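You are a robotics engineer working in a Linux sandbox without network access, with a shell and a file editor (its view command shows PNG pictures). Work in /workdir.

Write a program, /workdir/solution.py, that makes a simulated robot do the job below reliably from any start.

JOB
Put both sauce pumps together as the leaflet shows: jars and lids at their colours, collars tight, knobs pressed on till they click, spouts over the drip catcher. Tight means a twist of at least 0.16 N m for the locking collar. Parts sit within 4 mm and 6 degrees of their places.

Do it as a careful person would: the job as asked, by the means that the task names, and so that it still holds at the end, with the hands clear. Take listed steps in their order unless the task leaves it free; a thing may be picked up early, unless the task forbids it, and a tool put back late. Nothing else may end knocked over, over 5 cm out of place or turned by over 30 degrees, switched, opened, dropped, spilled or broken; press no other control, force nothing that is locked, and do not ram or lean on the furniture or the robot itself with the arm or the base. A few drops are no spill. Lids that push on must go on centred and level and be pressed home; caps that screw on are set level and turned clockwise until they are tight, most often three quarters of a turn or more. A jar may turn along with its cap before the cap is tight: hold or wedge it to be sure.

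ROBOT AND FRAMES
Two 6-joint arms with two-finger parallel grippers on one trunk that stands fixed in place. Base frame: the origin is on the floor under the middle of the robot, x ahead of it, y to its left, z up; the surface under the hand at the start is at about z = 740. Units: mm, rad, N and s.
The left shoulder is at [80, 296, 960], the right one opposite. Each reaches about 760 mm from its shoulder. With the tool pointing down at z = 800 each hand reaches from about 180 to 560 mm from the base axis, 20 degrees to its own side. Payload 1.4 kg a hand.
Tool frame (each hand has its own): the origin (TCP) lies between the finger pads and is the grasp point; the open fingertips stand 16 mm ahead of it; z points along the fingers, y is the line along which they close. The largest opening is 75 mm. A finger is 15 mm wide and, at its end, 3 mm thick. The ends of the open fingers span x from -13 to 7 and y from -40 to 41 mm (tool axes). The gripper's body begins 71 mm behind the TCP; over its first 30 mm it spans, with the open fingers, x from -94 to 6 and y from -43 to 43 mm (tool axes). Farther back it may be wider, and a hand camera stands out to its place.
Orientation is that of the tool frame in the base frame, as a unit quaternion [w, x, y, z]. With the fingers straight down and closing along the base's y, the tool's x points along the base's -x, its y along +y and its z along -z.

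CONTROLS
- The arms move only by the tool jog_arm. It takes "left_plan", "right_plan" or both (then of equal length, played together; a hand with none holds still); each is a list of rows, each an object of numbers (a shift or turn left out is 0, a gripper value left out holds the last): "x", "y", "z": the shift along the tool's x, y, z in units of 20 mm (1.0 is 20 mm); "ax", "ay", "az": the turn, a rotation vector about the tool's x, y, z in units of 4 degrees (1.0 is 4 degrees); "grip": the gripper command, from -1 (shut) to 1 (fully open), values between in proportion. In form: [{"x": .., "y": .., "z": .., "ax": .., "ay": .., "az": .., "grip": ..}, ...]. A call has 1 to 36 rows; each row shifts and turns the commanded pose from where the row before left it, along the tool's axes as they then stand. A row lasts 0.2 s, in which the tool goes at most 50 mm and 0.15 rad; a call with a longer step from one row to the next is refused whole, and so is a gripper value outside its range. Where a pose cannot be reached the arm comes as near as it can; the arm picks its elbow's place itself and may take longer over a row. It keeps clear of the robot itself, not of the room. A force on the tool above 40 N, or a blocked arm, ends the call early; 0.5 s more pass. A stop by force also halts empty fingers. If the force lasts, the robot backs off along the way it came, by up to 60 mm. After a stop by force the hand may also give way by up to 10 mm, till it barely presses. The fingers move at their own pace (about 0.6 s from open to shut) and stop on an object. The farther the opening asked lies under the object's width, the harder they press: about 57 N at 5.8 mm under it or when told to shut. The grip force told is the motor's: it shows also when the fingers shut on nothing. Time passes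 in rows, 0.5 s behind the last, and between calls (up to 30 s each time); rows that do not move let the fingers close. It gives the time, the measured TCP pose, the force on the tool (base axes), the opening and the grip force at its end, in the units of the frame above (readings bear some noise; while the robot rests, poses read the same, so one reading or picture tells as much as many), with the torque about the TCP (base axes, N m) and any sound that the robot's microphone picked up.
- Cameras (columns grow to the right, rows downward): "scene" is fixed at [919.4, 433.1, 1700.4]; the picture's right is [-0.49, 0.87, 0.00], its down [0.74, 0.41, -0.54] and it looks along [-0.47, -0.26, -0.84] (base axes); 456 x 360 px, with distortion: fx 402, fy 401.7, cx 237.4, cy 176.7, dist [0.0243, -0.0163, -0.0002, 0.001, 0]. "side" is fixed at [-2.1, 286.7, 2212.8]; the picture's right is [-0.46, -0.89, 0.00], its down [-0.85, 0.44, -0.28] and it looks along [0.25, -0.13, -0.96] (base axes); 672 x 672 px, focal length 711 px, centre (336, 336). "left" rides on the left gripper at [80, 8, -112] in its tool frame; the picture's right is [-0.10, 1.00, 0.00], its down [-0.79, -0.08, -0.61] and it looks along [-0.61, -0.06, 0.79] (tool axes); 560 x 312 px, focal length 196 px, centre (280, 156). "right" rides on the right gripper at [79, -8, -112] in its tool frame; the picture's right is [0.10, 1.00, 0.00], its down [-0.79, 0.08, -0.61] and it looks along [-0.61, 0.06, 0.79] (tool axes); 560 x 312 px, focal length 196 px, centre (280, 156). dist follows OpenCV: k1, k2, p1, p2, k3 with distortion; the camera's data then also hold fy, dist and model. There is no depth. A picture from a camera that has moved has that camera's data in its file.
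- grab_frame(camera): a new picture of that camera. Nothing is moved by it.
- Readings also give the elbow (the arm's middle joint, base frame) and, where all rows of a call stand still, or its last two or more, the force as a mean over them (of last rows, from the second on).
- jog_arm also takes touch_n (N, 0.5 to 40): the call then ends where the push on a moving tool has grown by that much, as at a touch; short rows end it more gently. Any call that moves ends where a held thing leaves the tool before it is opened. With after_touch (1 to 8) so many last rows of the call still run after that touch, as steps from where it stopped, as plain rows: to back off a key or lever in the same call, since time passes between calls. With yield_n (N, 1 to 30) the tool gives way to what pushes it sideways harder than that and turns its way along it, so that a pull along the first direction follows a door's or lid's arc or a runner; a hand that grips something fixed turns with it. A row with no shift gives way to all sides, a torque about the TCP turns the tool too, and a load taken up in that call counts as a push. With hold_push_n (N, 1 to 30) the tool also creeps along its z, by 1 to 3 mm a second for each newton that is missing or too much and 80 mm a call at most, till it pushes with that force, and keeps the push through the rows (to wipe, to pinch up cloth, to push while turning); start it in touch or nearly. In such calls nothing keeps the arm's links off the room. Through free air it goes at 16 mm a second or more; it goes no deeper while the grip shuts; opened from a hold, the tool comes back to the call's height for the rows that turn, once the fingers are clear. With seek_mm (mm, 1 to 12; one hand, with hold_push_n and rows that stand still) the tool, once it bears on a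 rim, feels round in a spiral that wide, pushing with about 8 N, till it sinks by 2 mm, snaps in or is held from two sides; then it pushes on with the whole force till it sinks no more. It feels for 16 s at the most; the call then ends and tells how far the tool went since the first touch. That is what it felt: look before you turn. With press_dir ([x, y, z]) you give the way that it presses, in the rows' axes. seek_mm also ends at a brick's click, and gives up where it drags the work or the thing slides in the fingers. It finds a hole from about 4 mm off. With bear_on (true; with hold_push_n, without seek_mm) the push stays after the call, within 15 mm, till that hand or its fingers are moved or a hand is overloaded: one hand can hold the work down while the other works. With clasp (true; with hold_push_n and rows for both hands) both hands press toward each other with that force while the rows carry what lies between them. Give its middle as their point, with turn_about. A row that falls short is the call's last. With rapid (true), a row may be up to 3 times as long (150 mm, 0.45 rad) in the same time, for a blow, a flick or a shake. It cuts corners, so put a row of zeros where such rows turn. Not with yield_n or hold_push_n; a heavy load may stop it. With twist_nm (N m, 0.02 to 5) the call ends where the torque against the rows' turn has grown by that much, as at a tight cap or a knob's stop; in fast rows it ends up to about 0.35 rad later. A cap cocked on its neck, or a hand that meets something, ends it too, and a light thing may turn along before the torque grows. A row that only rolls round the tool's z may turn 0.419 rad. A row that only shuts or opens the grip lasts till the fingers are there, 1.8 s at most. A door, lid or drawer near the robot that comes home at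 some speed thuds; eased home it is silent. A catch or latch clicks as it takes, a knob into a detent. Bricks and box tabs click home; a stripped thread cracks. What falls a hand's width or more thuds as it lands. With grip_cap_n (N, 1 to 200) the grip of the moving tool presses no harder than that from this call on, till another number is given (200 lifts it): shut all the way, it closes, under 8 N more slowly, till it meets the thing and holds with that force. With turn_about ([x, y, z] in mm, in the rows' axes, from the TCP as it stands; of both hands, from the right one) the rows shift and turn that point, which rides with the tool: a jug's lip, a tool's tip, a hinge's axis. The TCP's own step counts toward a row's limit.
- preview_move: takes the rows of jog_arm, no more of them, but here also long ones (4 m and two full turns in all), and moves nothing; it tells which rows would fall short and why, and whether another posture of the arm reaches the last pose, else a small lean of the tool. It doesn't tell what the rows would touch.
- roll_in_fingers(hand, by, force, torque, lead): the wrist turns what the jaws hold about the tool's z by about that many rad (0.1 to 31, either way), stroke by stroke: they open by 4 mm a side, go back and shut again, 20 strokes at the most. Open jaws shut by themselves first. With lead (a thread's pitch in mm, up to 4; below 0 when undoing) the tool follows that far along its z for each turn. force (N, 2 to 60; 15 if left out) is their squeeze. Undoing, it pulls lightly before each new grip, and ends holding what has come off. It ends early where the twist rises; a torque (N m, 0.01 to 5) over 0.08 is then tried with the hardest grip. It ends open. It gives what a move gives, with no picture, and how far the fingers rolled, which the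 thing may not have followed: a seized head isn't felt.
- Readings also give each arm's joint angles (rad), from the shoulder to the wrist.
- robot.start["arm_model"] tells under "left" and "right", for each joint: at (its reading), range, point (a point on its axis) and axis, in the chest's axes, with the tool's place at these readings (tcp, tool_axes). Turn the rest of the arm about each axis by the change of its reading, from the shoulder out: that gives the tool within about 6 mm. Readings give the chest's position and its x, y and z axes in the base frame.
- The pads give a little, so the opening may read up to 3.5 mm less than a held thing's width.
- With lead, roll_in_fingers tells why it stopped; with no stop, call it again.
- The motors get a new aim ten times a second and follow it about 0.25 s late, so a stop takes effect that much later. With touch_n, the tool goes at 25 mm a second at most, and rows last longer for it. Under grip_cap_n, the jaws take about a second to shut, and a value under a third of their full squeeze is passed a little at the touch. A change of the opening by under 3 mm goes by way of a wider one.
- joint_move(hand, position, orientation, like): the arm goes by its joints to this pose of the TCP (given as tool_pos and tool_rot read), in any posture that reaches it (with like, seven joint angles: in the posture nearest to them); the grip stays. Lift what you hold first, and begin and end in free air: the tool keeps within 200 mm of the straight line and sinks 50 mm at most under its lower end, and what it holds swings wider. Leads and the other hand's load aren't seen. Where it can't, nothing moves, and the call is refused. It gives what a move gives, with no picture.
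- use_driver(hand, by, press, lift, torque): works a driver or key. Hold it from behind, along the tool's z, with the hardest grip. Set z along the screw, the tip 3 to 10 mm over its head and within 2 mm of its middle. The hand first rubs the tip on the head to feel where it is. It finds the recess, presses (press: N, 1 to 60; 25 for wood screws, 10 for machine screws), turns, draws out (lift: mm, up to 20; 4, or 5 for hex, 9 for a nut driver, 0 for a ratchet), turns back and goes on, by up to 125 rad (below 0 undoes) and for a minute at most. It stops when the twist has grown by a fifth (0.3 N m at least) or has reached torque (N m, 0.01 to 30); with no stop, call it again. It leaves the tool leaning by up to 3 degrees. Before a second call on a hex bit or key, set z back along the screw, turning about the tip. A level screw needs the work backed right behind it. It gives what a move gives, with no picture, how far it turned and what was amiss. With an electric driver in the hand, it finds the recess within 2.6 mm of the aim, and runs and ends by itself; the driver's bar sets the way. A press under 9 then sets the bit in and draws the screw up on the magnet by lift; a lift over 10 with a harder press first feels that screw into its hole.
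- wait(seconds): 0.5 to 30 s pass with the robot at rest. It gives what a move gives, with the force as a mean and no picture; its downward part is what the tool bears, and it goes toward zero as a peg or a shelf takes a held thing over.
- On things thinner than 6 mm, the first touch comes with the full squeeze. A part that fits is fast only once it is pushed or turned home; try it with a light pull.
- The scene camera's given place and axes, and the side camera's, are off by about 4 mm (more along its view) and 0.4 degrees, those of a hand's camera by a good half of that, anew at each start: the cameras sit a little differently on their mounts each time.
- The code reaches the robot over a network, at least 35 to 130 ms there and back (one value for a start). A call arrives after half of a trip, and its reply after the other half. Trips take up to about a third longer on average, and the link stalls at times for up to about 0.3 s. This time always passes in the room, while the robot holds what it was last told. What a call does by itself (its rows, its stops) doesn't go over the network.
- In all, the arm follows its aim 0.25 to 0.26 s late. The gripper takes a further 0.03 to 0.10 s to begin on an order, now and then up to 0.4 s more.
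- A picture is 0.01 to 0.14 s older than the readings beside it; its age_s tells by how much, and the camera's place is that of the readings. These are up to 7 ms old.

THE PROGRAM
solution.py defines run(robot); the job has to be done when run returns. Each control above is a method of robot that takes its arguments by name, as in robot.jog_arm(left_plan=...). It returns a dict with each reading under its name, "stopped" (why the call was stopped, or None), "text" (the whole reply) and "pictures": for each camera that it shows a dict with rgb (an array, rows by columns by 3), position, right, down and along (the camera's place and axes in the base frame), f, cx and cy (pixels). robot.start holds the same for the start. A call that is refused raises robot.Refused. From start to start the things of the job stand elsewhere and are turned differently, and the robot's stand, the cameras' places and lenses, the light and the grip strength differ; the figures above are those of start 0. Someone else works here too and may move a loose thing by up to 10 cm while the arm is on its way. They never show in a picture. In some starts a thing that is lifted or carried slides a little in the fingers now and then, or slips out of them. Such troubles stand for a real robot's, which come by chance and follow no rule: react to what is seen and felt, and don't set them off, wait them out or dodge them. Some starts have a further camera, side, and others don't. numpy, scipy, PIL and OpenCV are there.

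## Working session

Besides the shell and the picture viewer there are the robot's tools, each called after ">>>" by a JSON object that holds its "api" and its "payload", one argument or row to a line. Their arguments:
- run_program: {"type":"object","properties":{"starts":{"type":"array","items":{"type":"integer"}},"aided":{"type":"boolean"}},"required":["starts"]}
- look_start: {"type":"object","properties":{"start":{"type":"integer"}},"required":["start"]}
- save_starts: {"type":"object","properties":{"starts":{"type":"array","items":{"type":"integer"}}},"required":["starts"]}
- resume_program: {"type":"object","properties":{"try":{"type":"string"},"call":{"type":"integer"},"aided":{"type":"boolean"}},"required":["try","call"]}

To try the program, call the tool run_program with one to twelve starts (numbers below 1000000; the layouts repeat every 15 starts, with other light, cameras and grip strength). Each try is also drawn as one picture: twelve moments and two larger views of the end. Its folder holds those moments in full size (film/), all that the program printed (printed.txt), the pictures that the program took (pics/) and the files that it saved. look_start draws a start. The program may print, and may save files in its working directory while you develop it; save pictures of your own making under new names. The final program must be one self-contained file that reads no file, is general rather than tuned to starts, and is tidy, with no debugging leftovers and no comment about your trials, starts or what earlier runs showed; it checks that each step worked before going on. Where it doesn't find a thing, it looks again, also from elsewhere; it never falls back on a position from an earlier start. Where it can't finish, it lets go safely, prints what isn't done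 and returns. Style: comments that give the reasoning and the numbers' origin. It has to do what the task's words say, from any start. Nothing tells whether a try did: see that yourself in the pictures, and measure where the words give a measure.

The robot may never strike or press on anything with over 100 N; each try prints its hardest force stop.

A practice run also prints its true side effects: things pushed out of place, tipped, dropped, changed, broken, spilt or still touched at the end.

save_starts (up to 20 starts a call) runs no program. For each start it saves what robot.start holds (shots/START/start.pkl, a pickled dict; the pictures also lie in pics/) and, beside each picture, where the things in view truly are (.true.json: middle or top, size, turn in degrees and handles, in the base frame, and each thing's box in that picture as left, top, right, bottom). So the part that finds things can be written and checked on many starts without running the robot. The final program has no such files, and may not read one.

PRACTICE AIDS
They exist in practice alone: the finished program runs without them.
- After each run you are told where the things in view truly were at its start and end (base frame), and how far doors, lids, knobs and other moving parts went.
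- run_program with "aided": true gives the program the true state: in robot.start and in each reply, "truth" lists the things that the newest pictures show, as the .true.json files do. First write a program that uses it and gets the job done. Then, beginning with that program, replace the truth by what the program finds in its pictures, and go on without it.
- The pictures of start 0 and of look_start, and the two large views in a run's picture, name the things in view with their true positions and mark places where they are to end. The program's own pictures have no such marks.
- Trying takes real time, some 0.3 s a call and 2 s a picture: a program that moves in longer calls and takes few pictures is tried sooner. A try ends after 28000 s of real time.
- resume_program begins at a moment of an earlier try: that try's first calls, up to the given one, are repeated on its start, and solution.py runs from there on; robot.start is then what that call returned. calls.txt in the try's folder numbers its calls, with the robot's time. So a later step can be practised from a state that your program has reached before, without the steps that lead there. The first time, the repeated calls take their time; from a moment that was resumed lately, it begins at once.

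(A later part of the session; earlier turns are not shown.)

```bash
cd /workdir; cat src/seats.py src/arm.py src/grips.py
```

```text
# ---------------------------------------------------------------- where each part belongs

class Seat:
    """A part's place in the frame of its parent. The part is let go at the pose local, to which it comes straight
    down from entry mm higher, and ends drop mm lower. It has play mm of room to each side. In a shallow seat neither
    a picture nor the hand's height tells for sure that it is down, so it is always worked in by feel."""

    def __init__(self, parent, local, entry, play, drop=0.0, upright=False):
        self.parent, self.local, self.entry, self.play, self.drop, self.upright = parent, local, entry, play, drop, upright
        self.shallow = entry < 8 and not drop
        self.kind, self.ruled_out = None, []  # while a part may or may not be in it: its kind, and the others of that kind

    def place(self):
        T = self.parent.T @ self.local
        return Place([T], self.entry + 15, upright=self.upright, mouth=T[:3, 3] + UP * self.entry)

    def is_down(self, miss, circled, last):
        """Whether the hand has got low enough, going by how far it is from its aim. Well inside a deep seat, a part that
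        has been worked down and still seems a little high can be let go; it may have slid in the fingers."""
        if self.shallow:
            return circled and miss[2] < 4.4 and np.abs(miss[:2]).max() < 5.5
        return miss[2] < (np.clip(self.entry / 3, 5, 10) if circled and last else 5)

    def holds(self, thing):
        """Whether the part has gone home. A part that is down can be no further to the side than its play allows, so
        its height and its angles are what counts; these are held well within the 4 mm and 6 degrees asked for. Of a
        knob only its click can tell."""
        off, period = inv(self.parent.T @ self.local) @ thing.T, thing.kind.rests[0][1]
        turn = period and (math.degrees(math.atan2(off[1, 0], off[0, 0])) + period / 2) % period - period / 2
        return (np.linalg.norm(off[:2, 3]) < self.play + 4 and -6 < off[2, 3] < 3.3 and math.hypot(180 - tilt_of(off), turn) < 4.5
                and thing.name != 'knob')

    def take(self, world, thing):
        """From now on the part counts as seated here."""
        world.tie(thing, self.parent, lifted(-self.drop) @ self.local, variances([self.play, self.play, 0.7 if self.shallow else 3.0], 1.5))
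        thing.rise = self.entry + 15


def in_barrel(z):
    return frame((0, BARREL_Y, z))


def seat_for(name, parent, side):
    return {'jar': lambda: Seat(parent, frame((side * POCKET_X, POCKET_Y, POCKET_FLOOR)), 42, 1.5),
            'catcher': lambda: Seat(parent, frame((0, TRAY_Y, TRAY_FLOOR)), 6, 2.5),
            'body': lambda: Seat(parent, lifted(3), 82, 1.2),
            'lid': lambda: Seat(parent, lifted(82), 22, 0.6),
            # The fingertips must stay over the barrel's rim: opened inside it, they would lift the body.
            'ball': lambda: Seat(parent, in_barrel(120.5), 0, 3.0, drop=105.5),
            'spring': lambda: Seat(parent, in_barrel(108), 18.5, 0.6, drop=60.5),
            'plunger': lambda: Seat(parent, in_barrel(70.5), 33.5, 0.4),
            'collar': lambda: Seat(parent, in_barrel(96), 62, 0.6, upright=True),
            'knob': lambda: Seat(parent, lifted(78), 11, 0.4),
            'spout': lambda: Seat(parent, frame((0, RISER_Y, 68.3)), 24, 0.4)}[name.split()[-1]]()


def stand_site(world):
    """Where the stand is best worked on, and the parts in its way. A collar can only be screwed on with the fingers
    straight down, which the left arm manages up to 475 mm from its axis; the nearer the right arm is as well, the
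    fewer small parts have to be passed over. So the stand is drawn along the gap between the mats, if need be till an
    eighth of it stands out over the table's edge, but not so near that the hand has no room over the catcher's tray."""
    stand = world.named('stand')[0]
    loose = [t for t in world.things if t.name not in FIXED + ('stand',) and not t.parent]
    corners = np.array([(x, y, 0) for x in (-95, 95) for y in (-93.5, 93.5)])
    rim = np.vstack([spread(corners[a], corners[b], 20) for a, b in ((0, 1), (1, 3), (3, 2), (2, 0))] + [corners])
    options = []
    for shift in np.mgrid[-250:60:10.0, -100:101:10.0, 0:1].reshape(3, -1).T:
        T = shifted(stand.T, shift)
        edge = apply(T, rim * 1.09)[:, :2]
        if shift.any() and (world.ground(edge).max() > TABLE or not world.on_table(edge, -34).all() or edge[:, 0].min() < 185):
            continue
        barrels = apply(T, [(s * POCKET_X, POCKET_Y + BARREL_Y, 0) for s in (-1, 1)])
        left, right = [np.linalg.norm((barrels - arm_base(hand))[:, :2], axis=1).max() for hand in SIDE]
        options.append(((max(left - 420, 0) / 30) ** 2 + 3 * (left > 458) + (max(right - 450, 0) / 150) ** 2 + 0.5 * shift.any()
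                        + 2 * (not world.on_table(edge, -9).all()) + (max(290 - apply(T, (0, TRAY_Y, 0))[0], 0) / 30) ** 2, T))
    best = (np.inf,)
    for cost, T in sorted(options, key=lambda o: o[0]):
        if cost < best[0]:
            way = [between(stand.T, T, part) for part in (0.2, 0.4, 0.6, 0.8, 1)]
            near = [t for t in loose if np.linalg.norm(t.T[:2, 3] - way[2][:2, 3]) < 400 and (T != stand.T).any()]
            room = {t: min(STAND.distance(apply(inv(U) @ t.T, t.kind.cloud[::4])).min() for U in way) for t in near}
            now = {t: STAND.distance(apply(inv(stand.T) @ t.T, t.kind.cloud[::4])).min() for t in near}
            in_way = [t for t in near if room[t] < min(22, now[t] - 1)]
            best = min(best, (cost + 0.7 * len(in_way), T, in_way), key=lambda o: o[0])
    return best[1:]


# ---------------------------------------------------------------- moving an arm

# A joint comes to rest short of its command by this much (rad), when moved down and up: its friction.
LAG = np.array([[-4, -13, -11, -6, -7, -5], [4, 13, 6, 7.5, 7, 6]]) / 1000
LEVER = np.array([400, 450, 330, 240, 170, 60])  # mm that the tool and its load move for one rad of each joint

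# Why the true tool is not where it is read, as (usual value, spread); all are refined from the pictures.
OFFSET, FLEX, PLAY, BASE, WOBBLE = slice(0, 6), slice(6, 12), slice(12, 18), slice(18, 24), slice(24, 30)
ARM_USUAL = np.concatenate([np.radians([0, 0, -0.5, 0.7, 0, 0]),  # joint zeros
                            np.radians([0, 0.05, 0.22, 0.55, 0.3, 0.3]),  # give under gravity, per N m
                            np.radians([-0.17, -0.03, 0, -0.03, -0.08, 0]),  # play, taken up against the motor
                            np.zeros(12)])  # the arm's foot, and a rest that changes with the posture
ARM_SPREAD = np.concatenate([np.radians([1.0, 1.0, 1.5, 2.0, 1.3, 1.5]), np.radians([0.01, 0.05, 0.2, 0.4, 0.5, 0.4]),
                             np.radians([0.05, 0.04, 0.05, 0.06, 0.06, 0.06]),
                             [3, 3, 3, 0.004, 0.004, 0.004], [0.9, 0.9, 0.9, 0.003, 0.003, 0.003]])


class Trouble(Exception):
    """A step did not go as planned; the caller looks again and tries anew."""


class Lost(Trouble):
    """A thing is not where it was thought to be."""

    def __init__(self, thing, message=None):
        super().__init__(message or f'the {thing.name} was lost from sight')
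        self.thing = thing


class Arm:
    """One arm. Poses that go in and out are true ones; the readings' error and the joints' lag are made up for here."""

    def __init__(self, robot, hand):
        self.robot, self.hand = robot, hand
        self.error = ARM_USUAL.copy()
        self.lag = np.zeros(6)  # command less reading
        self.usual = LAG.copy()  # the lags that this arm has shown of late; they change with posture and load
        self.aim, self.sure = None, False  # the commanded pose, and whether it is known for certain
        self.held, self.gripped = None, 0.0  # the part in the hand, and the jaws' width when they took it
        self.heard, self.parked, self.bumped, self.failures = set(), False, False, []
        self.take(robot.start)
        self.mount = Node(inv(self.read) @ camera_pose(robot.start['pictures'][hand]))  # where the camera sits on the hand
        self.last_q = self.q  # the posture for which the wobble was last known

    def correct(self, step):
        self.error = self.error + step

    def take(self, reply):
        self.reply = reply
        self.width = float(reply[self.hand + '_grip_width'])
        self.force = np.array(reply[self.hand + '_contact_force'], float)
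        self.read = frame(reply[self.hand + '_tool_pos'], quat_to_matrix(reply[self.hand + '_tool_rot']))
        self.q = inverse(self.hand, self.read)
        self.heard.update(sound for sound in ('snap', 'click', 'thud') if sound in str(reply.get('heard')))
        if 'now the measured one' in (reply.get('stopped') or ''):
            self.aim = self.read
        if self.aim is not None:
            self.lag = inverse(self.hand, self.aim) - self.q

    def joint_terms(self, q, lag):
        return np.hstack([np.eye(6), np.diag(gravity_torque(self.hand, q)), np.diag(np.tanh(lag / 0.003))])

    def foot(self):
        base = frame(arm_base(self.hand))
        return nudge(base, self.error[BASE]) @ inv(base)

    def pose(self):
        """Where the tool truly is."""
        q = self.q + self.joint_terms(self.q, self.lag) @ self.error[:18]
        return self.foot() @ nudge(forward(self.hand, q)[0], self.error[WOBBLE])

    def sensitivity(self):
        """How pose() changes with each term of the error."""
        return np.hstack([tool_jacobian(self.hand, self.q) @ self.joint_terms(self.q, self.lag),
                          adjoint(inv(self.read) @ frame(arm_base(self.hand))), np.eye(6)])

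    def joints_for(self, T):
        """The joint readings at which the tool truly has the pose T, but for the joints' play."""
        true = inverse(self.hand, inv(self.foot()) @ T @ inv(nudge(np.eye(4), self.error[WOBBLE])))
        q = true - self.joint_terms(true, np.zeros(6)) @ self.error[:18]
        return true - self.joint_terms(q, np.zeros(6)) @ self.error[:18]

    def as_read(self, T):
        """The shift from the true tool pose T to the pose that the robot would read there."""
        return forward(self.hand, self.joints_for(T))[0] @ inv(T) if T[0, 3] < 380 else LEVEL

    def joint_room(self, tools):
        """As joint_room, for true poses; the readings' error is taken to be as in the present posture."""
        return joint_room(inverse(self.hand, tools) - self.joint_terms(self.q, np.zeros(6)) @ self.error[:18])

    def awkwardness(self, tools):
        """A cost that grows as the joints near their stops; endless where the poses are out of reach."""
        room = self.joint_room(tools)
        return np.where(room < 0.03, np.inf, 14 * np.maximum(0.3 - room, 0) ** 2)

    def dislike(self, tools):
        """A cost for poses like those in which something has failed, so that the next try is made another way."""
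        return sum(1.0 * (np.abs((tools - T)[..., :3, :] / [0.25, 0.25, 0.25, 20]).max((-1, -2)) < 1) for T in self.failures)

    def command(self, q):
        """The pose to command for these joint readings, kept short of the stops and of the stretched elbow."""
        return forward(self.hand, np.clip(q, Q_LOW + [0.012, 0.012, FORE_BEND + 0.12, 0.012, 0.012, 0.012], Q_HIGH - 0.012))[0]

    def play(self, lag):
        return self.error[PLAY] * np.tanh(lag / 0.003)

    def jog(self, rows, **options):
        try:
            self.take(self.robot.jog_arm(**{self.hand + '_plan': rows}, **options))
        except self.robot.Refused as refusal:
            self.lose_aim()
            raise Trouble(f'a move of the {self.hand} arm was refused: {refusal}')
        return self.reply['stopped']

    def usual_aim(self):
        return self.command(self.q + np.clip(self.lag, *self.usual))

    def lose_aim(self):
        """After a call in which the robot chose its own way, the commanded pose can only be guessed."""
        self.aim, self.sure = self.usual_aim(), False

    def resync(self):
        """Makes the commanded pose known again; for free air only. If that is refused, the guess has to do for now."""
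        self.aim = self.usual_aim()
        try:
            self.take(self.robot.joint_move(hand=self.hand, position=[float(v) for v in self.aim[:3, 3]],
                                            orientation=[float(v) for v in matrix_to_quat(self.aim[:3, :3])]))
        except self.robot.Refused:
            return
        self.sure = True

    def rows_to(self, commands):
        """Rows that lead the commanded pose through the given ones, within the limits of 50 mm and 0.15 rad a row."""
        rows = []
        for T in commands:
            whole = gap(self.aim, T)
            n = max(1, math.ceil(max(np.linalg.norm(whole[:3]) / 49, np.linalg.norm(whole[3:]) / 0.148)))
            for k in range(n):
                step = gap(self.aim, T) / (n - k)
                self.aim = nudge(self.aim, step)
                rows.append(dict(zip(('x', 'y', 'z', 'ax', 'ay', 'az'),
                                     map(float, np.concatenate([step[:3] / 20, np.degrees(step[3:]) / 4])))))
        return rows

    def twist(self):
        """The torque (N m) that meets a clockwise turn, as seen from above."""
        return float(self.reply[self.hand + '_torque'][2])

    def run(self, rows, **options):
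        for first in range(0, len(rows), 36):
            stopped = self.jog(rows[first:first + 36], **options)
            if stopped and options:
                return stopped
            if stopped or any('out of reach' in key and key.startswith(self.hand) for key in self.reply):
                self.lose_aim()
                self.bumped = bool(stopped)
                raise Trouble(f'the {self.hand} arm was stopped: {stopped or "out of reach"}')

    def follow(self, path, opening=None, still=0, share=1.0, touching=False, **options):
        """Goes through true tool poses, one to a row. Each command leads by the lag that its joint will have; a joint
        is not turned back for less than 0.3 mm. The lags that show at the end of a free move are learnt."""
        lag = np.clip(self.lag, *(self.usual + [[-0.004], [0.004]]))
        middle, first = self.usual.mean(0), self.q
        at, sense, commands = self.q + self.play(self.lag), np.sign(lag - middle), []
        for T in path:
            way = self.joints_for(T) - at
            moving = np.abs(way) * LEVER > np.where(way * sense > 0, 0.1, 0.3)
            at, sense = at + way * moving, np.where(moving, np.sign(way), sense)
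            lag = np.where(moving, middle + share * sense * (self.usual[1] - middle), lag)
            commands.append(self.command(at + lag - self.play(lag)))
        rows = self.rows_to(commands) + [{'x': 0.0} for _ in range(still)]
        if opening is not None:
            rows[0]['grip'] = float(opening / 37.5 - 1)
        stopped = self.run(rows, **options)
        if still and not touching:
            surplus = self.lag - np.where(sense > 0, self.usual[1], self.usual[0])
            news = np.clip(surplus, -0.012, 0.012) * ((np.abs(self.q - first) > 0.004) | (surplus * sense > 0))
            self.usual = np.clip(self.usual + news * np.where([sense < 0, sense > 0], 0.45, 0.2), LAG - 0.018, LAG + 0.018)
        return stopped

    def go(self, *stops, pace=20.0, still=1, touching=False):
        """Straight lines through true poses, at about pace mm a row."""
        path = []
        for A, B in zip((self.pose(),) + stops, stops):
            n = max(1, math.ceil(length(gap(A, B)) / pace))
            path += [between(A, B, (k + 1) / n) for k in range(n)]
        self.follow(path, still=still, touching=touching)

    def miss(self, T, point=(0, 0, 0)):
        """How far (room axes) a point of the tool is from where it would be at the pose T."""
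        return apply(self.pose(), point) - apply(T, point)

    def settle(self, T, within, point=(0, 0, 0), tries=4):
        """Creeps up on the pose T till the point (tool axes) is within so many mm along each of the room's axes.
        Reversals are made a little short, since a joint is easy to move on, and hard to take back."""
        for _ in range(tries):
            if np.linalg.norm(self.miss(T, point) / within) < 1 and np.linalg.norm(gap(self.pose(), T)[3:]) < 0.015:
                return
            self.follow([T], share=0.8, still=2)

    def feel_round(self, shift, widest):
        """Leads the command round a level spiral, 6 mm (about 2.5 N) below where the tool rests. The soft arm follows
        it by a few millimetres, and what it holds drops into any hole that it passes over."""
        middle = shifted(self.command(self.q + self.usual.mean(0)), shift - 6 * UP)
        spiral = [shifted(middle, radius * rot_z(32 * k)[:, 0]) for k, radius in enumerate(np.linspace(widest - 5, widest, 34))]
        self.run(self.rows_to(spiral + [middle] * 2))

    def press(self, point, depth, sounds=frozenset()):
        """Pushes straight down, by 3 mm of command (about 1.2 N) at a time, and tells whether one of the sounds ended
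        it. A leaning arm swerves under load, so the point of the tool is steered back. Ends with the load taken off."""
        start = self.pose()
        for _ in range(0, depth, 3):
            if self.heard & sounds:
                break
            self.run(self.rows_to([shifted(self.aim, -3 * UP - 0.8 * self.miss(start, point) * [1, 1, 0])] * 2))
            note('press', self.miss(start, point), self.force, self.heard)
        self.follow([self.pose()], still=1, touching=True)
        return bool(self.heard & sounds)

    def empty(self):
        return self.width < 0.4 * self.gripped

    def set_grip(self, opening, squeeze=200):
        self.jog([{'grip': float(opening / 37.5 - 1)}], grip_cap_n=squeeze)


# ---------------------------------------------------------------- how each part can be held

X_AXIS, Y_AXIS = np.eye(3)[:2]
PITCHES = np.arange(-22, 22) * 90 / 11  # these steps take in 33 degrees, the most that the hand can lean at table level
# Where on the pads a part may lie, as x, z and a cost: low parts can only be had by the tips, or by one corner.
DEEP, MIDWAY = [(-3, 2, 0)], [(-3, 5, 0), (-2, 9, 0.15), (-8, 9, 0.25)]
BY_TIPS = [(-2, 9, 0), (-2, 11, 0.15), (-8, 9.5, 0.2), (2, 11, 0.25), (-8, 11, 0.4), (3, 12.3, 0.7)]


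def hold(point, axis, width, pads, spare=18.0, cost=0.0):
    """Grips that close along the axis on the point, coming from all round; they open by spare mm over the width."""
    start = unit(np.cross(axis, Y_AXIS)) if abs(axis[2]) > 0.9 else -UP
    for y in (np.array(axis, float), -np.array(axis, float)):
        for angle in PITCHES:
            z = rot(y * math.radians(angle)) @ start
            for x, depth, extra in pads:
                T = frame(point, np.array([np.cross(y, z), y, z]).T) @ frame((-x, 0, -depth))
                yield T, width, min(width + spare, 75.0), cost + extra


def spins(step=20):
    return [frame(R=rot_z(a)) for a in range(0, 360, step)]


class Grips:
    """The grips of a kind in which the hand touches the part with its pads alone, as tool poses in the part's frame,
    and the turns after which the part is as it was."""

    def __init__(self, name, turns, *holds):
        shape, rests, usable = KINDS[name].shape, [rest for rest, _ in KINDS[name].rests + KINDS[name].falls], []
        ups = np.array([(rest @ turn)[2, :3] for rest in [LEVEL] + rests for turn in turns])
        for T, width, opening, cost in (grip for grips in holds for grip in grips):
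            if (ups @ T[:3, 2]).min() > -0.2:
                continue  # it would come from below, however the part lies
            shut, wide = hand_points(width), hand_points(opening)
            points = np.vstack([shut - [0, 0, 0, 0.8]] + [wide - [0, 0, back, 0] for back in (0, 12, 30)])
            p = apply(T, points[:, :3])
            near = np.linalg.norm(p - shape.middle, axis=1) < shape.radius + points[:, 3]
            if (shape.distance(p[near]) >= points[near, 3]).all():
                usable.append((T, width, opening, cost))
        self.tools, self.widths, self.openings, self.costs = map(np.array, zip(*usable))
        self.turns = np.array(turns)

    def grounded(self, rests):
        """Which of them can take the part from level ground in one of the rests, or leave it there."""
        heights = np.array([(rest @ turn)[2] for rest, _ in rests for turn in self.turns]) @ self.tools
        return ((heights[..., :3] @ HAND_CORNERS[:, :3].T + heights[..., 3:] - HAND_CORNERS[:, 3]).min(2) > -2).any(1)


def all_grips():
    grips = {
        'stand': Grips('stand', [LEVEL], *[hold((0, y, 39), X_AXIS, 43.4, DEEP, cost=abs(y - 20) / 40) for y in (20, 0, 45)]),
        # In its tray the catcher is too close to the stand's wall for a finger, so it is pinched by its own wall.
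        'catcher': Grips('catcher', spins(180), hold((0, 0, 11), Y_AXIS, 49.6, BY_TIPS[:3], 22),
                         *[hold((x, -23.8, 15), Y_AXIS, 2.0, BY_TIPS[:3], 16, 0.1 + abs(x) / 100) for x in (0, -40, 40)],
                         hold((78.8, 0, 15), X_AXIS, 2.0, BY_TIPS[:3], 16, 0.8)),
        'body': Grips('body', [LEVEL], *[hold((0, y, z), rot_z(a)[:, 0], width, MIDWAY[:1], 22, cost) for a in range(0, 180, 15)
                                         for y, z, width, cost in ((BARREL_Y, 97, 29.6, 0), (RISER_Y, 82, 19, 0.6))]),
        'plunger': Grips('plunger', spins(), hold((0, 0, 74), Y_AXIS, 9.8, MIDWAY[:1], 22),
                         *[hold((0, 0, z), Y_AXIS, 9.8, BY_TIPS, 22, 0.5) for z in (28, 56, 76)]),
        # A ball has one way of being held; it is the ball that may be turned any way.
        'ball': Grips('ball', [spin @ frame(R=rot_y(a)) for spin in spins(10) for a in PITCHES[17:30]],
                      [grip for grip in hold((0, 0, 0), Y_AXIS, 13.8, BY_TIPS, 16) if grip[0][2, 2] < -0.999 and grip[0][1, 1] > 0]),
        'spring': Grips('spring', [spin @ flip for spin in spins() for flip in (LEVEL, frame(R=rot_x(180)))],
                        [grip for grip in hold((0, 0, 12), Y_AXIS, 20.2, MIDWAY + [(-2, 12.5, 1.5)]) if grip[0][2, 2] < 0.01 and grip[0][1, 1] > 0]),
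        # A collar is screwed on by a roll about the tool's own axis.
        'collar': Grips('collar', spins(), hold((0, 0, 10.5), X_AXIS, 39.6, [(0, 8.5, 0), (-8, 9, 0.2), (2, 11, 0.4)])),
        'knob': Grips('knob', spins(), hold((0, 0, 18), X_AXIS, 30.4, MIDWAY + BY_TIPS[3:5]), hold((0, 0, 5), X_AXIS, 18, BY_TIPS, 16, 1.0)),
        # A spout lies on its side, and leans by 5 degrees on its flange. It is put in from above by its top tube, with
        # the hand leaning away from the knob, and to one side so that the nozzle does not hide the inlet from the camera.
        'spout': Grips('spout', [LEVEL], *[hold((0, 0, z), rot_z(a) @ Y_AXIS, width, BY_TIPS[:4], 16, cost + abs(a) / 20)
                                           for z, width, cost in ((11, 10.8, 0), (6, 10.8, 0.3), (26, 18, 0.8)) for a in (0, -12, 12)],
                       *[hold((0, y, 62), rot_y(a) @ UP, 11.8, BY_TIPS[1:], 18, 0.5) for y in (-27, -35, -43) for a in (-5, 5)],
                       [(frame((0, -26, 62), rot_y(side) @ rot_x(back) @ rot_z(90) @ DOWN) @ frame((3, 0, -4)), 11.8, 34, 0)
                        for side in (-25, 25) for back in (10, 17, 25, 33)])}
    jar = Grips('red jar', spins(180), *[hold((0, y, 71), X_AXIS, 53.4, DEEP, 20, abs(y) / 60) for y in (0, -25, 25)],
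                *[hold((x, 0, 76), X_AXIS, 2.4, MIDWAY[:1], 20, 2.0) for x in (-25.5, 25.5)],
                *[hold((0, y, 76), Y_AXIS, 2.4, MIDWAY[:1], 20, 2.4) for y in (-50.5, 50.5)],
                # For a jar that has fallen over; on its side it is too wide for the jaws, so an end wall is pinched.
                *[hold((x, y, 80), Y_AXIS, 2.4, BY_TIPS[:1], 20, 3.0) for x in (-12, -5, 5, 12) for y in (-50.5, 50.5)],
                *[hold((0, y, 45), X_AXIS, 53.4, DEEP, 20, 3.0) for y in (-32, 32)])
    lid = Grips('red lid', [LEVEL], *[hold((0, y, 4.7), X_AXIS, 56, BY_TIPS[1:] + [(-2, 12.5, 0.3)], 17, abs(y) / 50) for y in (0, -15, 15)])
    return {**grips, 'red jar': jar, 'yellow jar': jar, 'red lid': lid, 'yellow lid': lid}
```

```bash
cd /workdir; cat src/plan.py
```

```text
# ---------------------------------------------------------------- planning

BACK = 55.0  # mm by which the hand stands back along its fingers before a grip and after letting go
# The robot's foot plate and its arms' feet, as far out as preview_move refuses to take a hand.
ROBOT = np.array([prism(-140, 0, 301, 436, 0, 858), disc(60, 300, 55, 0, 1020), disc(60, -300, 55, 0, 1020)])
HANDS_APART = 24.0  # mm that the robot keeps between its hands
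TOUCH = 2.7  # mm of their room that the fingertips may give up to the ground: they may just touch it
LOOSE = 8.0  # mm by which the fingers open to let go
RELAY_COST = 1.5  # setting a part down on the way is rated like a tilt of 55 degrees


def placed(T, points):
    """Points with their room in a fourth column, carried by the pose T."""
    return np.column_stack([apply(T, points[:, :3]), points[:, 3]])


def link_points(hand, T):
    """Points along the forearm and the wrist, with their room."""
    joints = forward(hand, inverse(hand, T))[1]
    p = np.vstack([spread(joints[2], joints[3], 40), spread(joints[3], joints[4], 25)])
    return np.column_stack([p, np.full(len(p), 55.0)])


def apart(a, b):
    """The least room between two sets of points, beyond their own."""
    squares = (a[:, :3] ** 2).sum(1)[:, None] + (b[:, :3] ** 2).sum(1) - 2 * a[:, :3] @ b[:, :3].T
    return (np.sqrt(np.maximum(squares, 0)) - a[:, 3:] - b[:, 3]).min()


def tilt_of(poses):
    """Degrees between the fingers and straight down."""
    return np.degrees(np.arccos(np.clip(-poses[..., 2, 2], -1, 1)))


def blind(arm, tools, point):
    """Whether at these tool poses the point is at the edge of the hand camera's view, or the robot's foot plate comes between."""
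    cameras = tools @ arm.mount.T
    ray = cameras[..., :3, 3] - point
    seen = np.einsum('...i,...ij->...j', -ray, cameras[..., :3, :3])
    passing = point + ray * (FOOT_PLATE.high[2] - point[2]) / np.maximum(ray[..., 2:], 1)
    return ((np.abs(seen[..., :2]) > seen[..., 2:] * [1.3, 0.68]).any(-1)
            | (point[2] < FOOT_PLATE.high[2]) & (np.abs(passing[..., :2]) < FOOT_PLATE.high[:2] + 15).all(-1))


def raised_too(rests):
    """The rests, and the same a little higher: from there a part may be let fall, and the hand has room to lean farther."""
    return [(lifted(up) @ rest, period) for rest, period in rests for up in (0, 7, 14, 24)]


class Place:
    """Poses in which a part may be taken or left, each with a cost, and how far the part goes straight up from them.
    From up there the hand's camera has to see the mouth of a seat."""

    def __init__(self, poses, rise, costs=0.0, upright=False, mouth=None):
        self.poses, self.rise, self.upright, self.mouth = np.array(poses), rise, upright, mouth
        self.costs = np.zeros(len(poses)) + costs


class Leg:
    """One hand's share of a part's way: it takes the part with one of its kind's grips, and leaves it at the goal or
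    there passes it to the hand of the onward leg. The turns are those that leave the part as it is."""

    def __init__(self, hand, thing, grips, number):
        self.hand, self.thing, self.number = hand, thing, number
        self.grip, self.width, self.opening = grips.tools[number], grips.widths[number], grips.openings[number]
        self.first_turn = self.last_turn = LEVEL
        self.rise, self.goal, self.final, self.onward, self.cost = 0.0, None, False, None, 0.0


class Stances:
    """The cost of every way for one hand to hold a part at a place, by pose, grip and turn of the part. Reach and
    ground are rated for all at once; the room among the things is checked only for those that come into question."""

    def __init__(self, planner, hand, thing, place, taking, chosen=None):
        self.planner, self.hand, self.thing, self.place, self.taking = planner, hand, thing, place, taking
        grips, arm = planner.grips[thing.name], planner.world.arms[hand]
        self.grips = grips
        self.cost = np.full((len(place.poses), len(grips.tools), len(grips.turns)), np.inf, np.float32)
        chosen = np.arange(len(grips.tools)) if chosen is None else chosen
        relative = grips.turns @ grips.tools[chosen, None]
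        for k, pose in enumerate(place.poses):
            tools = pose @ relative
            tilt = tilt_of(tools)
            lowest = (tools[..., 2, :3] @ HAND_CORNERS[:, :3].T - HAND_CORNERS[:, 3]).min(-1) + tools[..., 2, 3]
            ok = (tilt < (4 if place.upright else 70)) & (lowest > TABLE - TOUCH)
            ok[ok] = lowest[ok] > planner.world.ground(tools[ok][:, :2, 3]) - TOUCH
            if ok.any() and pose[0, 3] < 330:
                p = np.einsum('nij,mj->nmi', tools[ok][:, :3, :3], BODY_POINTS[::7, :3]) + tools[ok][:, None, :3, 3]
                ok[ok] = (prism_distance(ROBOT, p.reshape(-1, 3)).reshape(len(p), -1) - 0.65 * BODY_POINTS[::7, 3]).min(1) > -planner.slack
            if ok.any():
                ends = np.array([tools[ok]] * 3)
                ends[1, :, 2, 3] += place.rise
                ends[2, :, :3, 3] -= BACK * ends[2, :, :3, 2]
                cost = np.full(ok.shape, np.inf)
                cost[ok] = (arm.awkwardness(ends).max(0) + (tilt[ok] / 45) ** 2 + place.costs[k] + arm.dislike(ends[0])
                            + [0.5, 4.0] @ blind(arm, ends[::2], apply(pose, thing.shape.middle)))
                if place.mouth is not None:
                    cost[ok] += 6.0 * blind(arm, ends[1], place.mouth)
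                self.cost[k, chosen] = cost
        self.best = self.cost.min(2)
        self.checked = {}  # with the opening that has room

    def turn(self, k, grip):
        return self.grips.turns[self.cost[k, grip].argmin()]

    def crowding(self, clouds, as_read):
        """A cost for too little room."""
        free, ground = self.planner.room(np.vstack(clouds), [self.thing], as_read)
        return np.inf if min(free + self.planner.slack, ground + TOUCH) < 0 else (max(8 - free, 0) / 8) ** 2 + 0.2 * max(-ground, 0)

    def confirm(self, k, grip):
        """Whether the best turn for this pose and grip has been checked already; if not, that is done now."""
        index = k, grip, self.cost[k, grip].argmin()
        if index in self.checked:
            return True
        self.checked[index] = None
        T, width = self.place.poses[k] @ self.turn(k, grip) @ self.grips.tools[grip], self.grips.widths[grip]
        shut, as_read = hand_points(max(width - 2, 0)), self.planner.world.arms[self.hand].as_read(T)
        carrying = [placed(shifted(T, UP * up), shut) for up in np.linspace(0, self.place.rise, 2 + int(self.place.rise / 30))]
        cost = self.crowding(carrying + [link_points(self.hand, T)], as_read)
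        if np.isfinite(cost):
            # A part is taken with the fingers well open, or else as narrow as they are for letting go.
            choices = [(self.grips.openings[grip], 0.0), (width + LOOSE + 1, 0.7)] if self.taking else [(width + LOOSE, 0.0)]
            ways = [T @ lifted(-back) for back in (0, 20, BACK)]
            options = [(max(cost, self.crowding([placed(U, hand_points(opening)) for U in ways], as_read)) + extra, opening)
                       for opening, extra in choices]
            cost, self.checked[index] = min(options)
        self.cost[index] += cost
        self.best[k, grip] = self.cost[k, grip].min()
        return False

    def best_grips(self, most, among):
        """The cheapest grips that have room; the others are dropped."""
        found = []
        for _ in range(12 * most):
            cost = np.where(among, self.best + self.grips.costs, np.inf)
            cost[:, found] = np.inf
            k, grip = np.unravel_index(cost.argmin(), cost.shape)
            if len(found) == most or np.isinf(cost[k, grip]):
                break
            if self.confirm(k, grip):
                found.append(grip)
        self.cost[:, np.setdiff1d(np.arange(len(self.grips.costs)), found)] = np.inf
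        self.best = self.cost.min(2)
        return np.array(found, int)

    def begin(self, grip):
        leg = Leg(self.hand, self.thing, self.grips, grip)
        leg.first_turn, leg.rise, leg.opening = self.turn(0, grip), self.place.rise, self.checked[0, grip, self.cost[0, grip].argmin()]
        return leg

    def end(self, leg, k, cost, final):
        leg.goal, leg.last_turn, leg.cost, leg.final = self.place.poses[k], self.turn(k, leg.number), cost, final
        return leg


class Handover:
    """The cost, for each grip of one hand, of passing the part to the other hand in mid-air, which then puts it in
    place. It stands in for the first hand's Stances at the goal."""

    MEETINGS = np.array([frame((x, 0, 1010), rot_z(a) @ rot_x(b) @ rot_z(c)) for x in (310, 380)
                         for a in range(0, 360, 20) for b in range(0, 181, 15) for c in range(0, 360, 20)])

    def __init__(self, hand, taker):
        self.hand, self.taker, self.grips, self.ways = hand, taker, taker.grips, {}
        self.takes = taker.best_grips(5, True)
        self.costs = [RELAY_COST + taker.best[0, g] + self.grips.costs[g] + self.effort(taker.hand, g) for g in self.takes]
        self.best = np.full((1, len(self.grips.tools)), np.min(self.costs, initial=np.inf) + 2.0)

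    def effort(self, hand, grip):
        """For each meeting pose, what it costs the hand to be there, and to come or go along its fingers."""
        arm, tools = self.taker.planner.world.arms[hand], self.MEETINGS @ self.grips.tools[grip]
        return np.maximum(arm.awkwardness(tools), arm.awkwardness(tools @ lifted(-BACK))) + (tilt_of(tools) / 70) ** 2 + arm.dislike(tools)

    def swept(self, grip, opening):
        return np.vstack([placed(self.grips.tools[grip] @ lifted(-back), hand_points(opening)[::2]) for back in (0, BACK)])

    def confirm(self, k, grip):
        if grip in self.ways:
            return True
        grips, taker = self.grips, self.taker
        self.ways[grip], self.best[0, grip] = None, np.inf
        giving, effort = self.swept(grip, grips.widths[grip] + LOOSE), None
        for take, costs in zip(self.takes, self.costs):
            taking = self.swept(take, grips.openings[take])
            room = apart(giving, taking) - HANDS_APART
            if room < 0:
                continue
            effort = self.effort(self.hand, grip) if effort is None else effort
            total = costs + effort + (max(10 - room, 0) / 8) ** 2
            for m in np.argsort(total)[:6]:
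                if total[m] < self.best[0, grip]:
                    M = self.MEETINGS[m]
                    one, other = [np.vstack([placed(M, points), link_points(hand, M @ grips.tools[g])])
                                  for points, hand, g in ((giving, self.hand, grip), (taking, taker.hand, take))]
                    if apart(one, other) > HANDS_APART and taker.planner.room(np.vstack([one, other]), [taker.thing])[0] > 25:
                        self.ways[grip], self.best[0, grip] = (M, take), total[m]
        return False

    def best_grips(self, most, among):
        return np.flatnonzero(among)

    def end(self, leg, k, cost, final):
        leg.goal, take = self.ways[leg.number]
        leg.cost, leg.onward = cost, self.taker.end(Leg(self.taker.hand, leg.thing, self.grips, take), 0, cost, final)
        return leg


class Planner:
    """Chooses hands, grips and ways."""

    def __init__(self, world):
        self.world, self.grips, self.random = world, all_grips(), np.random.default_rng(0)
        self.slack = 0.0  # mm of the hand's room that may be given up
        self.stopgaps = 0  # legs that were made only to get a part out of a poor spot
        self.kept_free = []  # poses of the stand on its way, where nothing may be set down

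    def room(self, points, but=(), as_read=LEVEL):
        """The least room that the points have, beyond their own, from the things and from the ground. The robot keeps
        clear of itself by its readings, so there the points also count where it takes them to be."""
        p, own = points[:, :3], points[:, 3]
        low, high = (p - own[:, None]).min(0), (p + own[:, None]).max(0)
        free = min([30.0] + [(prism_distance(ROBOT, q) - 0.65 * own).min() for q in (p, apply(as_read, p)) if low[0] < 210])
        for mat in self.world.named('small mat'):
            free = min(free, (prism_distance(SURROUNDINGS, apply(inv(mat.T), p)) - own).min())
        for thing in self.world.things:
            shape, middle = thing.shape, apply(thing.T, thing.shape.middle)
            if thing in but or thing.holder or np.maximum(low - middle, middle - high).max() > shape.radius + free:
                continue
            q = apply(inv(thing.T), p)
            near = np.maximum(shape.low - q, q - shape.high).max(1) - own < free
            if near.any():
                distance = prism_distance(shape.solid[1:], q[near]) if thing.kind.tint == 'green' else shape.distance(q[near])
                free = min(free, (distance - own[near]).min())
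        return free, (p[:, 2] - own - self.world.ground(p[:, :2])).min()

    @staticmethod
    def raised(arm, T, height):
        """The tool pose taken up to that height, and drawn in or put out as far as the arm then needs; None if neither helps."""
        if height <= T[2, 3]:
            return T
        T = shifted(T, UP * (height - T[2, 3]))
        inward = unit((arm_base(arm.hand) - T[:3, 3]) * [1, 1, 0])
        poses = np.array([shifted(T, inward * back) for back in sorted(range(-150, 300, 10), key=abs)])
        return next(iter(poses[arm.joint_room(poses) > 0.025]), None)

    def detours(self, arm, *ends):
        """Stops between two tool poses: ever higher over both, and then by way of random postures in front of the robot."""
        for height in [0, *(min(T[2, 3] for T in ends) + np.arange(25, 330, 30))]:
            yield [self.raised(arm, T, height) for T in ends]
        middle = np.mean([inverse(arm.hand, T) for T in ends], 0)
        vias = [forward(arm.hand, q)[0] for q in middle + self.random.normal(0, 0.35, (300, 6))]
        for via in [T for T in vias if T[0, 3] > 240 and 900 < T[2, 3] < 1150 and arm.joint_room(T) > 0.05][:80]:
            first, last = [self.raised(arm, T, T[2, 3] + self.random.uniform(-20, 110)) for T in ends]
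            yield [first, via, last]

    def route(self, arm, goal, opening):
        """True tool poses, one to a row, along the plainest way to the goal that keeps 20 mm of room. Close to its
        ends it need have no more room than they have."""
        points, other = hand_points(max(opening, arm.width))[::2], self.world.other(arm)
        if arm.held:
            cloud = arm.held.kind.cloud[::3]
            points = np.vstack([points, placed(arm.held.T, np.column_stack([cloud, np.ones(len(cloud))]))])
        standing = np.vstack([placed(other.pose(), hand_points(other.width)[::2]), link_points(other.hand, other.pose())])

        def room(T):
            moving = np.vstack([placed(T, points), link_points(arm.hand, T)])
            return min(*self.room(moving, (), arm.as_read(T)), 30 if other.parked else apart(moving, standing) - HANDS_APART)

        start, best, least = arm.pose(), None, -12.0
        ends = [(T, room(T)) for T in (start, goal)]
        for detour in self.detours(arm, start, goal):
            if least > -3 and len(detour) > 2:
                break
            if any(T is None for T in detour):
                continue
            stops = [start, *detour, goal]
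            path = [T for A, B in zip(stops, stops[1:]) for T in swing(arm.hand, A, B)]
            worst = 0.0
            for T in (between(A, B, part) for A, B in zip([start] + path, path) for part in (0.5, 1)):
                needed = min([20] + [there - 2 + 0.15 * length(gap(end, T)) for end, there in ends])
                worst = min(worst, room(T) - needed)
                if worst <= least:
                    break
            if worst == 0:
                return path
            if worst > least:
                best, least = path, worst
        if best is None:
            raise Trouble(f'the {arm.hand} arm finds no way')
        return best

    def spots(self, thing, rests, most=None):
        """Free level places between and on the mats, where the part can be set down in one of the rests. With most,
        only so many of the places are tried for each rest, the roomiest ones first."""
        world, kind = self.world, thing.kind
        small, large = [mat.T for mat in world.mats()]
        cells = np.mgrid[180:620:30.0, small[1, 3] - 120:large[1, 3] + 121:30.0].reshape(2, -1).T
        cells = cells[np.abs(cells[:, 0] - (small[0, 3] + large[0, 3]) / 2) < 150]
        cells = np.vstack([cells, apply(thing.pose(), thing.shape.middle)[:2]])
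        if most:
            room = [self.room(np.array([(*xy, TABLE + 20, 60)]), [thing])[0] + self.random.uniform(0, 25) for xy in cells]
            cells = cells[np.argsort(room)[::-1]]
        poses, costs, failures = [], [], [T[:2, 3] for arm in world.arms.values() for T in arm.failures]
        for rest, period in rests:
            rest = shifted(rest, -apply(rest, thing.shape.middle) * [1, 1, 0])
            # Its footprint, as a few points that have room enough to cover it.
            foot = apply(rest, kind.cloud)
            half = np.abs(foot[:, :2]).max(0)
            along = np.eye(3)[half.argmax()] * (half.max() - 0.7 * half.min())
            used = set()
            for xy in itertools.takewhile(lambda _: len(used) != most, cells):
                z = world.ground(xy[None])[0]
                for yaw in range(0, 360 if period else 1, 30):
                    middles = [(*xy, z + 12)] + np.linspace(-1, 1, 3)[:, None] * (rot_z(yaw) @ along)
                    rim = (middles[:, None, :2] + (half.min() + 8) * np.array([(1, 1), (1, -1), (-1, 1), (-1, -1)])).reshape(-1, 2)
                    if np.ptp(world.ground(rim)) or not world.on_table(rim, 21).all() or any(
                            STAND.distance(apply(inv(T), middles * [1, 1, 0] + [0, 0, TABLE + 3])).min() < half.min() + 45 for T in self.kept_free):
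                        continue
                    free = self.room(np.column_stack([middles, np.full(3, half.min() + 6)]), [thing])[0]
                    if free > 8:
                        used.add(tuple(xy))
                        poses.append(frame((*xy, z), rot_z(yaw)) @ rest)
                        costs.append((30 - free) / 50 + foot[:, 2].min() / 7 + sum(math.dist(at, xy) < 80 for at in failures))
                    elif free < -half.max():
                        break
        return Place(poses, 20.0, costs)

    def leg(self, thing, start, goal):
        """The first leg of the part's way to the goal, or with no goal to any free spot; None if there is none. Where
        the room that the hand likes to keep is not to be had, it makes do with less."""
        for self.slack in (0.0, 2.0, 4.0, 9.0):
            leg = self.toward(thing, start, goal) if goal else self.aside(thing, start, thing.kind.set_down + thing.kind.falls)
            if leg:
                return leg
        return None

    def toward(self, thing, start, goal):
        """The cheapest way: at once, by way of a free spot or, where the part has to be turned over, from hand to hand."""
        kind, height = thing.kind, start.poses[0][2, 2]
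        first, last = [[Stances(self, hand, thing, place, place is start) for hand in SIDE] for place in (start, goal)]
        best, seated = self.cheapest(first, last, True), last
        if (best.cost > RELAY_COST + 0.5 if best else thing.name != 'spout'):
            best = self.relay(first, last, kind.set_down, best.cost if best else np.inf) or best
        if not best and thing.shape.radius > 40:
            last = [Handover(hand, taker) for hand, taker in zip(SIDE, last[::-1])]
            best = self.cheapest(first, last, True) or self.relay(first, last, kind.set_down)
        # Failing that, a part that has fallen over is turned as near to upright as one grip allows. The hand can only
        # lean far enough in some directions, so the part may first have to be swung round as it lies.
        rests = sorted(kind.set_down + kind.falls, key=lambda rest: -rest[0][2, 2])
        alike = [rest for rest in rests if abs(rest[0][2, 2] - height) < 0.5]
        for by_way_of in ([], alike):
            for rest in rests:
                if rest[0][2, 2] > height + 0.5:
                    best = best or self.aside(thing, start, raised_too([rest]), by_way_of)
        # Or it can only be taken by a poor grip, close by the robot or far out; then any other spot is better.
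        if not best and self.stopgaps < 8 and any(np.isfinite(stances.best).any() for stances in seated):
            best = self.aside(thing, start, raised_too(alike) + kind.topples)
            self.stopgaps += bool(best)
        return best

    def aside(self, thing, start, rests, by_way_of=()):
        """A leg that brings the part to any free spot in one of the rests, or first to one in one of the other rests."""
        first, grips = [Stances(self, hand, thing, start, True) for hand in SIDE], self.grips[thing.name]
        if by_way_of:
            spots, chosen = self.spots(thing, rests, 12), np.flatnonzero(grips.grounded(rests) & grips.grounded(by_way_of))
            return self.relay(first, [Stances(self, hand, thing, spots, False, chosen) for hand in SIDE], by_way_of, most=12)
        spots = self.spots(thing, rests, 40)
        return self.cheapest(first, [Stances(self, a.hand, thing, spots, False, a.best_grips(60, grips.grounded(rests))) for a in first], False)

    def put_back(self, leg):
        """Gives the leg of a part in the hand a free spot for its goal, upright if its grip allows."""
        thing, kind = leg.thing, leg.thing.kind
        for rests in (kind.set_down, kind.topples + kind.falls):
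            last = Stances(self, leg.hand, thing, self.spots(thing, rests), False, [leg.number])
            for _ in range(300 if np.isfinite(last.best).any() else 0):
                k = last.best[:, leg.number].argmin()
                if np.isfinite(last.best[k, leg.number]) and last.confirm(k, leg.number):
                    return last.end(leg, k, 0, False)
        return None

    def relay(self, first, last, rests, limit=np.inf, most=None):
        """The leg to the free spot that makes the whole way cheapest, if that costs less than the limit."""
        thing, grips = first[0].thing, first[0].grips
        spots, grounded = self.spots(thing, rests, most), grips.grounded(rests)
        middle = [Stances(self, a.hand, thing, spots, True, np.union1d(a.best_grips(40, grounded), b.best_grips(40, grounded)))
                  for a, b in zip(first, last)]
        for _ in range(1500 if len(spots.poses) and last[0].best.size else 0):
            # By hand, spot and grip: getting there, and getting on from there.
            there, on = [np.array([m.best + (end.best.min(0) + grips.costs) for m, end in zip(middle, ends)]) for ends in (first, last)]
            total = there.min((0, 2)) + on.min((0, 2)) + RELAY_COST
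            k = total.argmin()
            if total[k] >= limit:
                break
            (a, grip), (b, next_grip) = [np.unravel_index(c[:, k].argmin(), c[:, k].shape) for c in (there, on)]
            if last[b].confirm(last[b].best[:, next_grip].argmin(), next_grip) and all(
                    [first[a].confirm(0, grip), middle[a].confirm(k, grip), middle[b].confirm(k, next_grip)]):
                return middle[a].end(first[a].begin(grip), k, total[k], False)
        return None

    @staticmethod
    def cheapest(first, last, final):
        for _ in range(800):
            total = np.array([a.best + b.best + a.grips.costs for a, b in zip(first, last)])
            if not np.isfinite(total).any():
                break
            h, k, grip = np.unravel_index(total.argmin(), total.shape)
            if first[h].confirm(0, grip) and last[h].confirm(k, grip):
                return last[h].end(first[h].begin(grip), k, total[h, k, grip], final)
        return None
```

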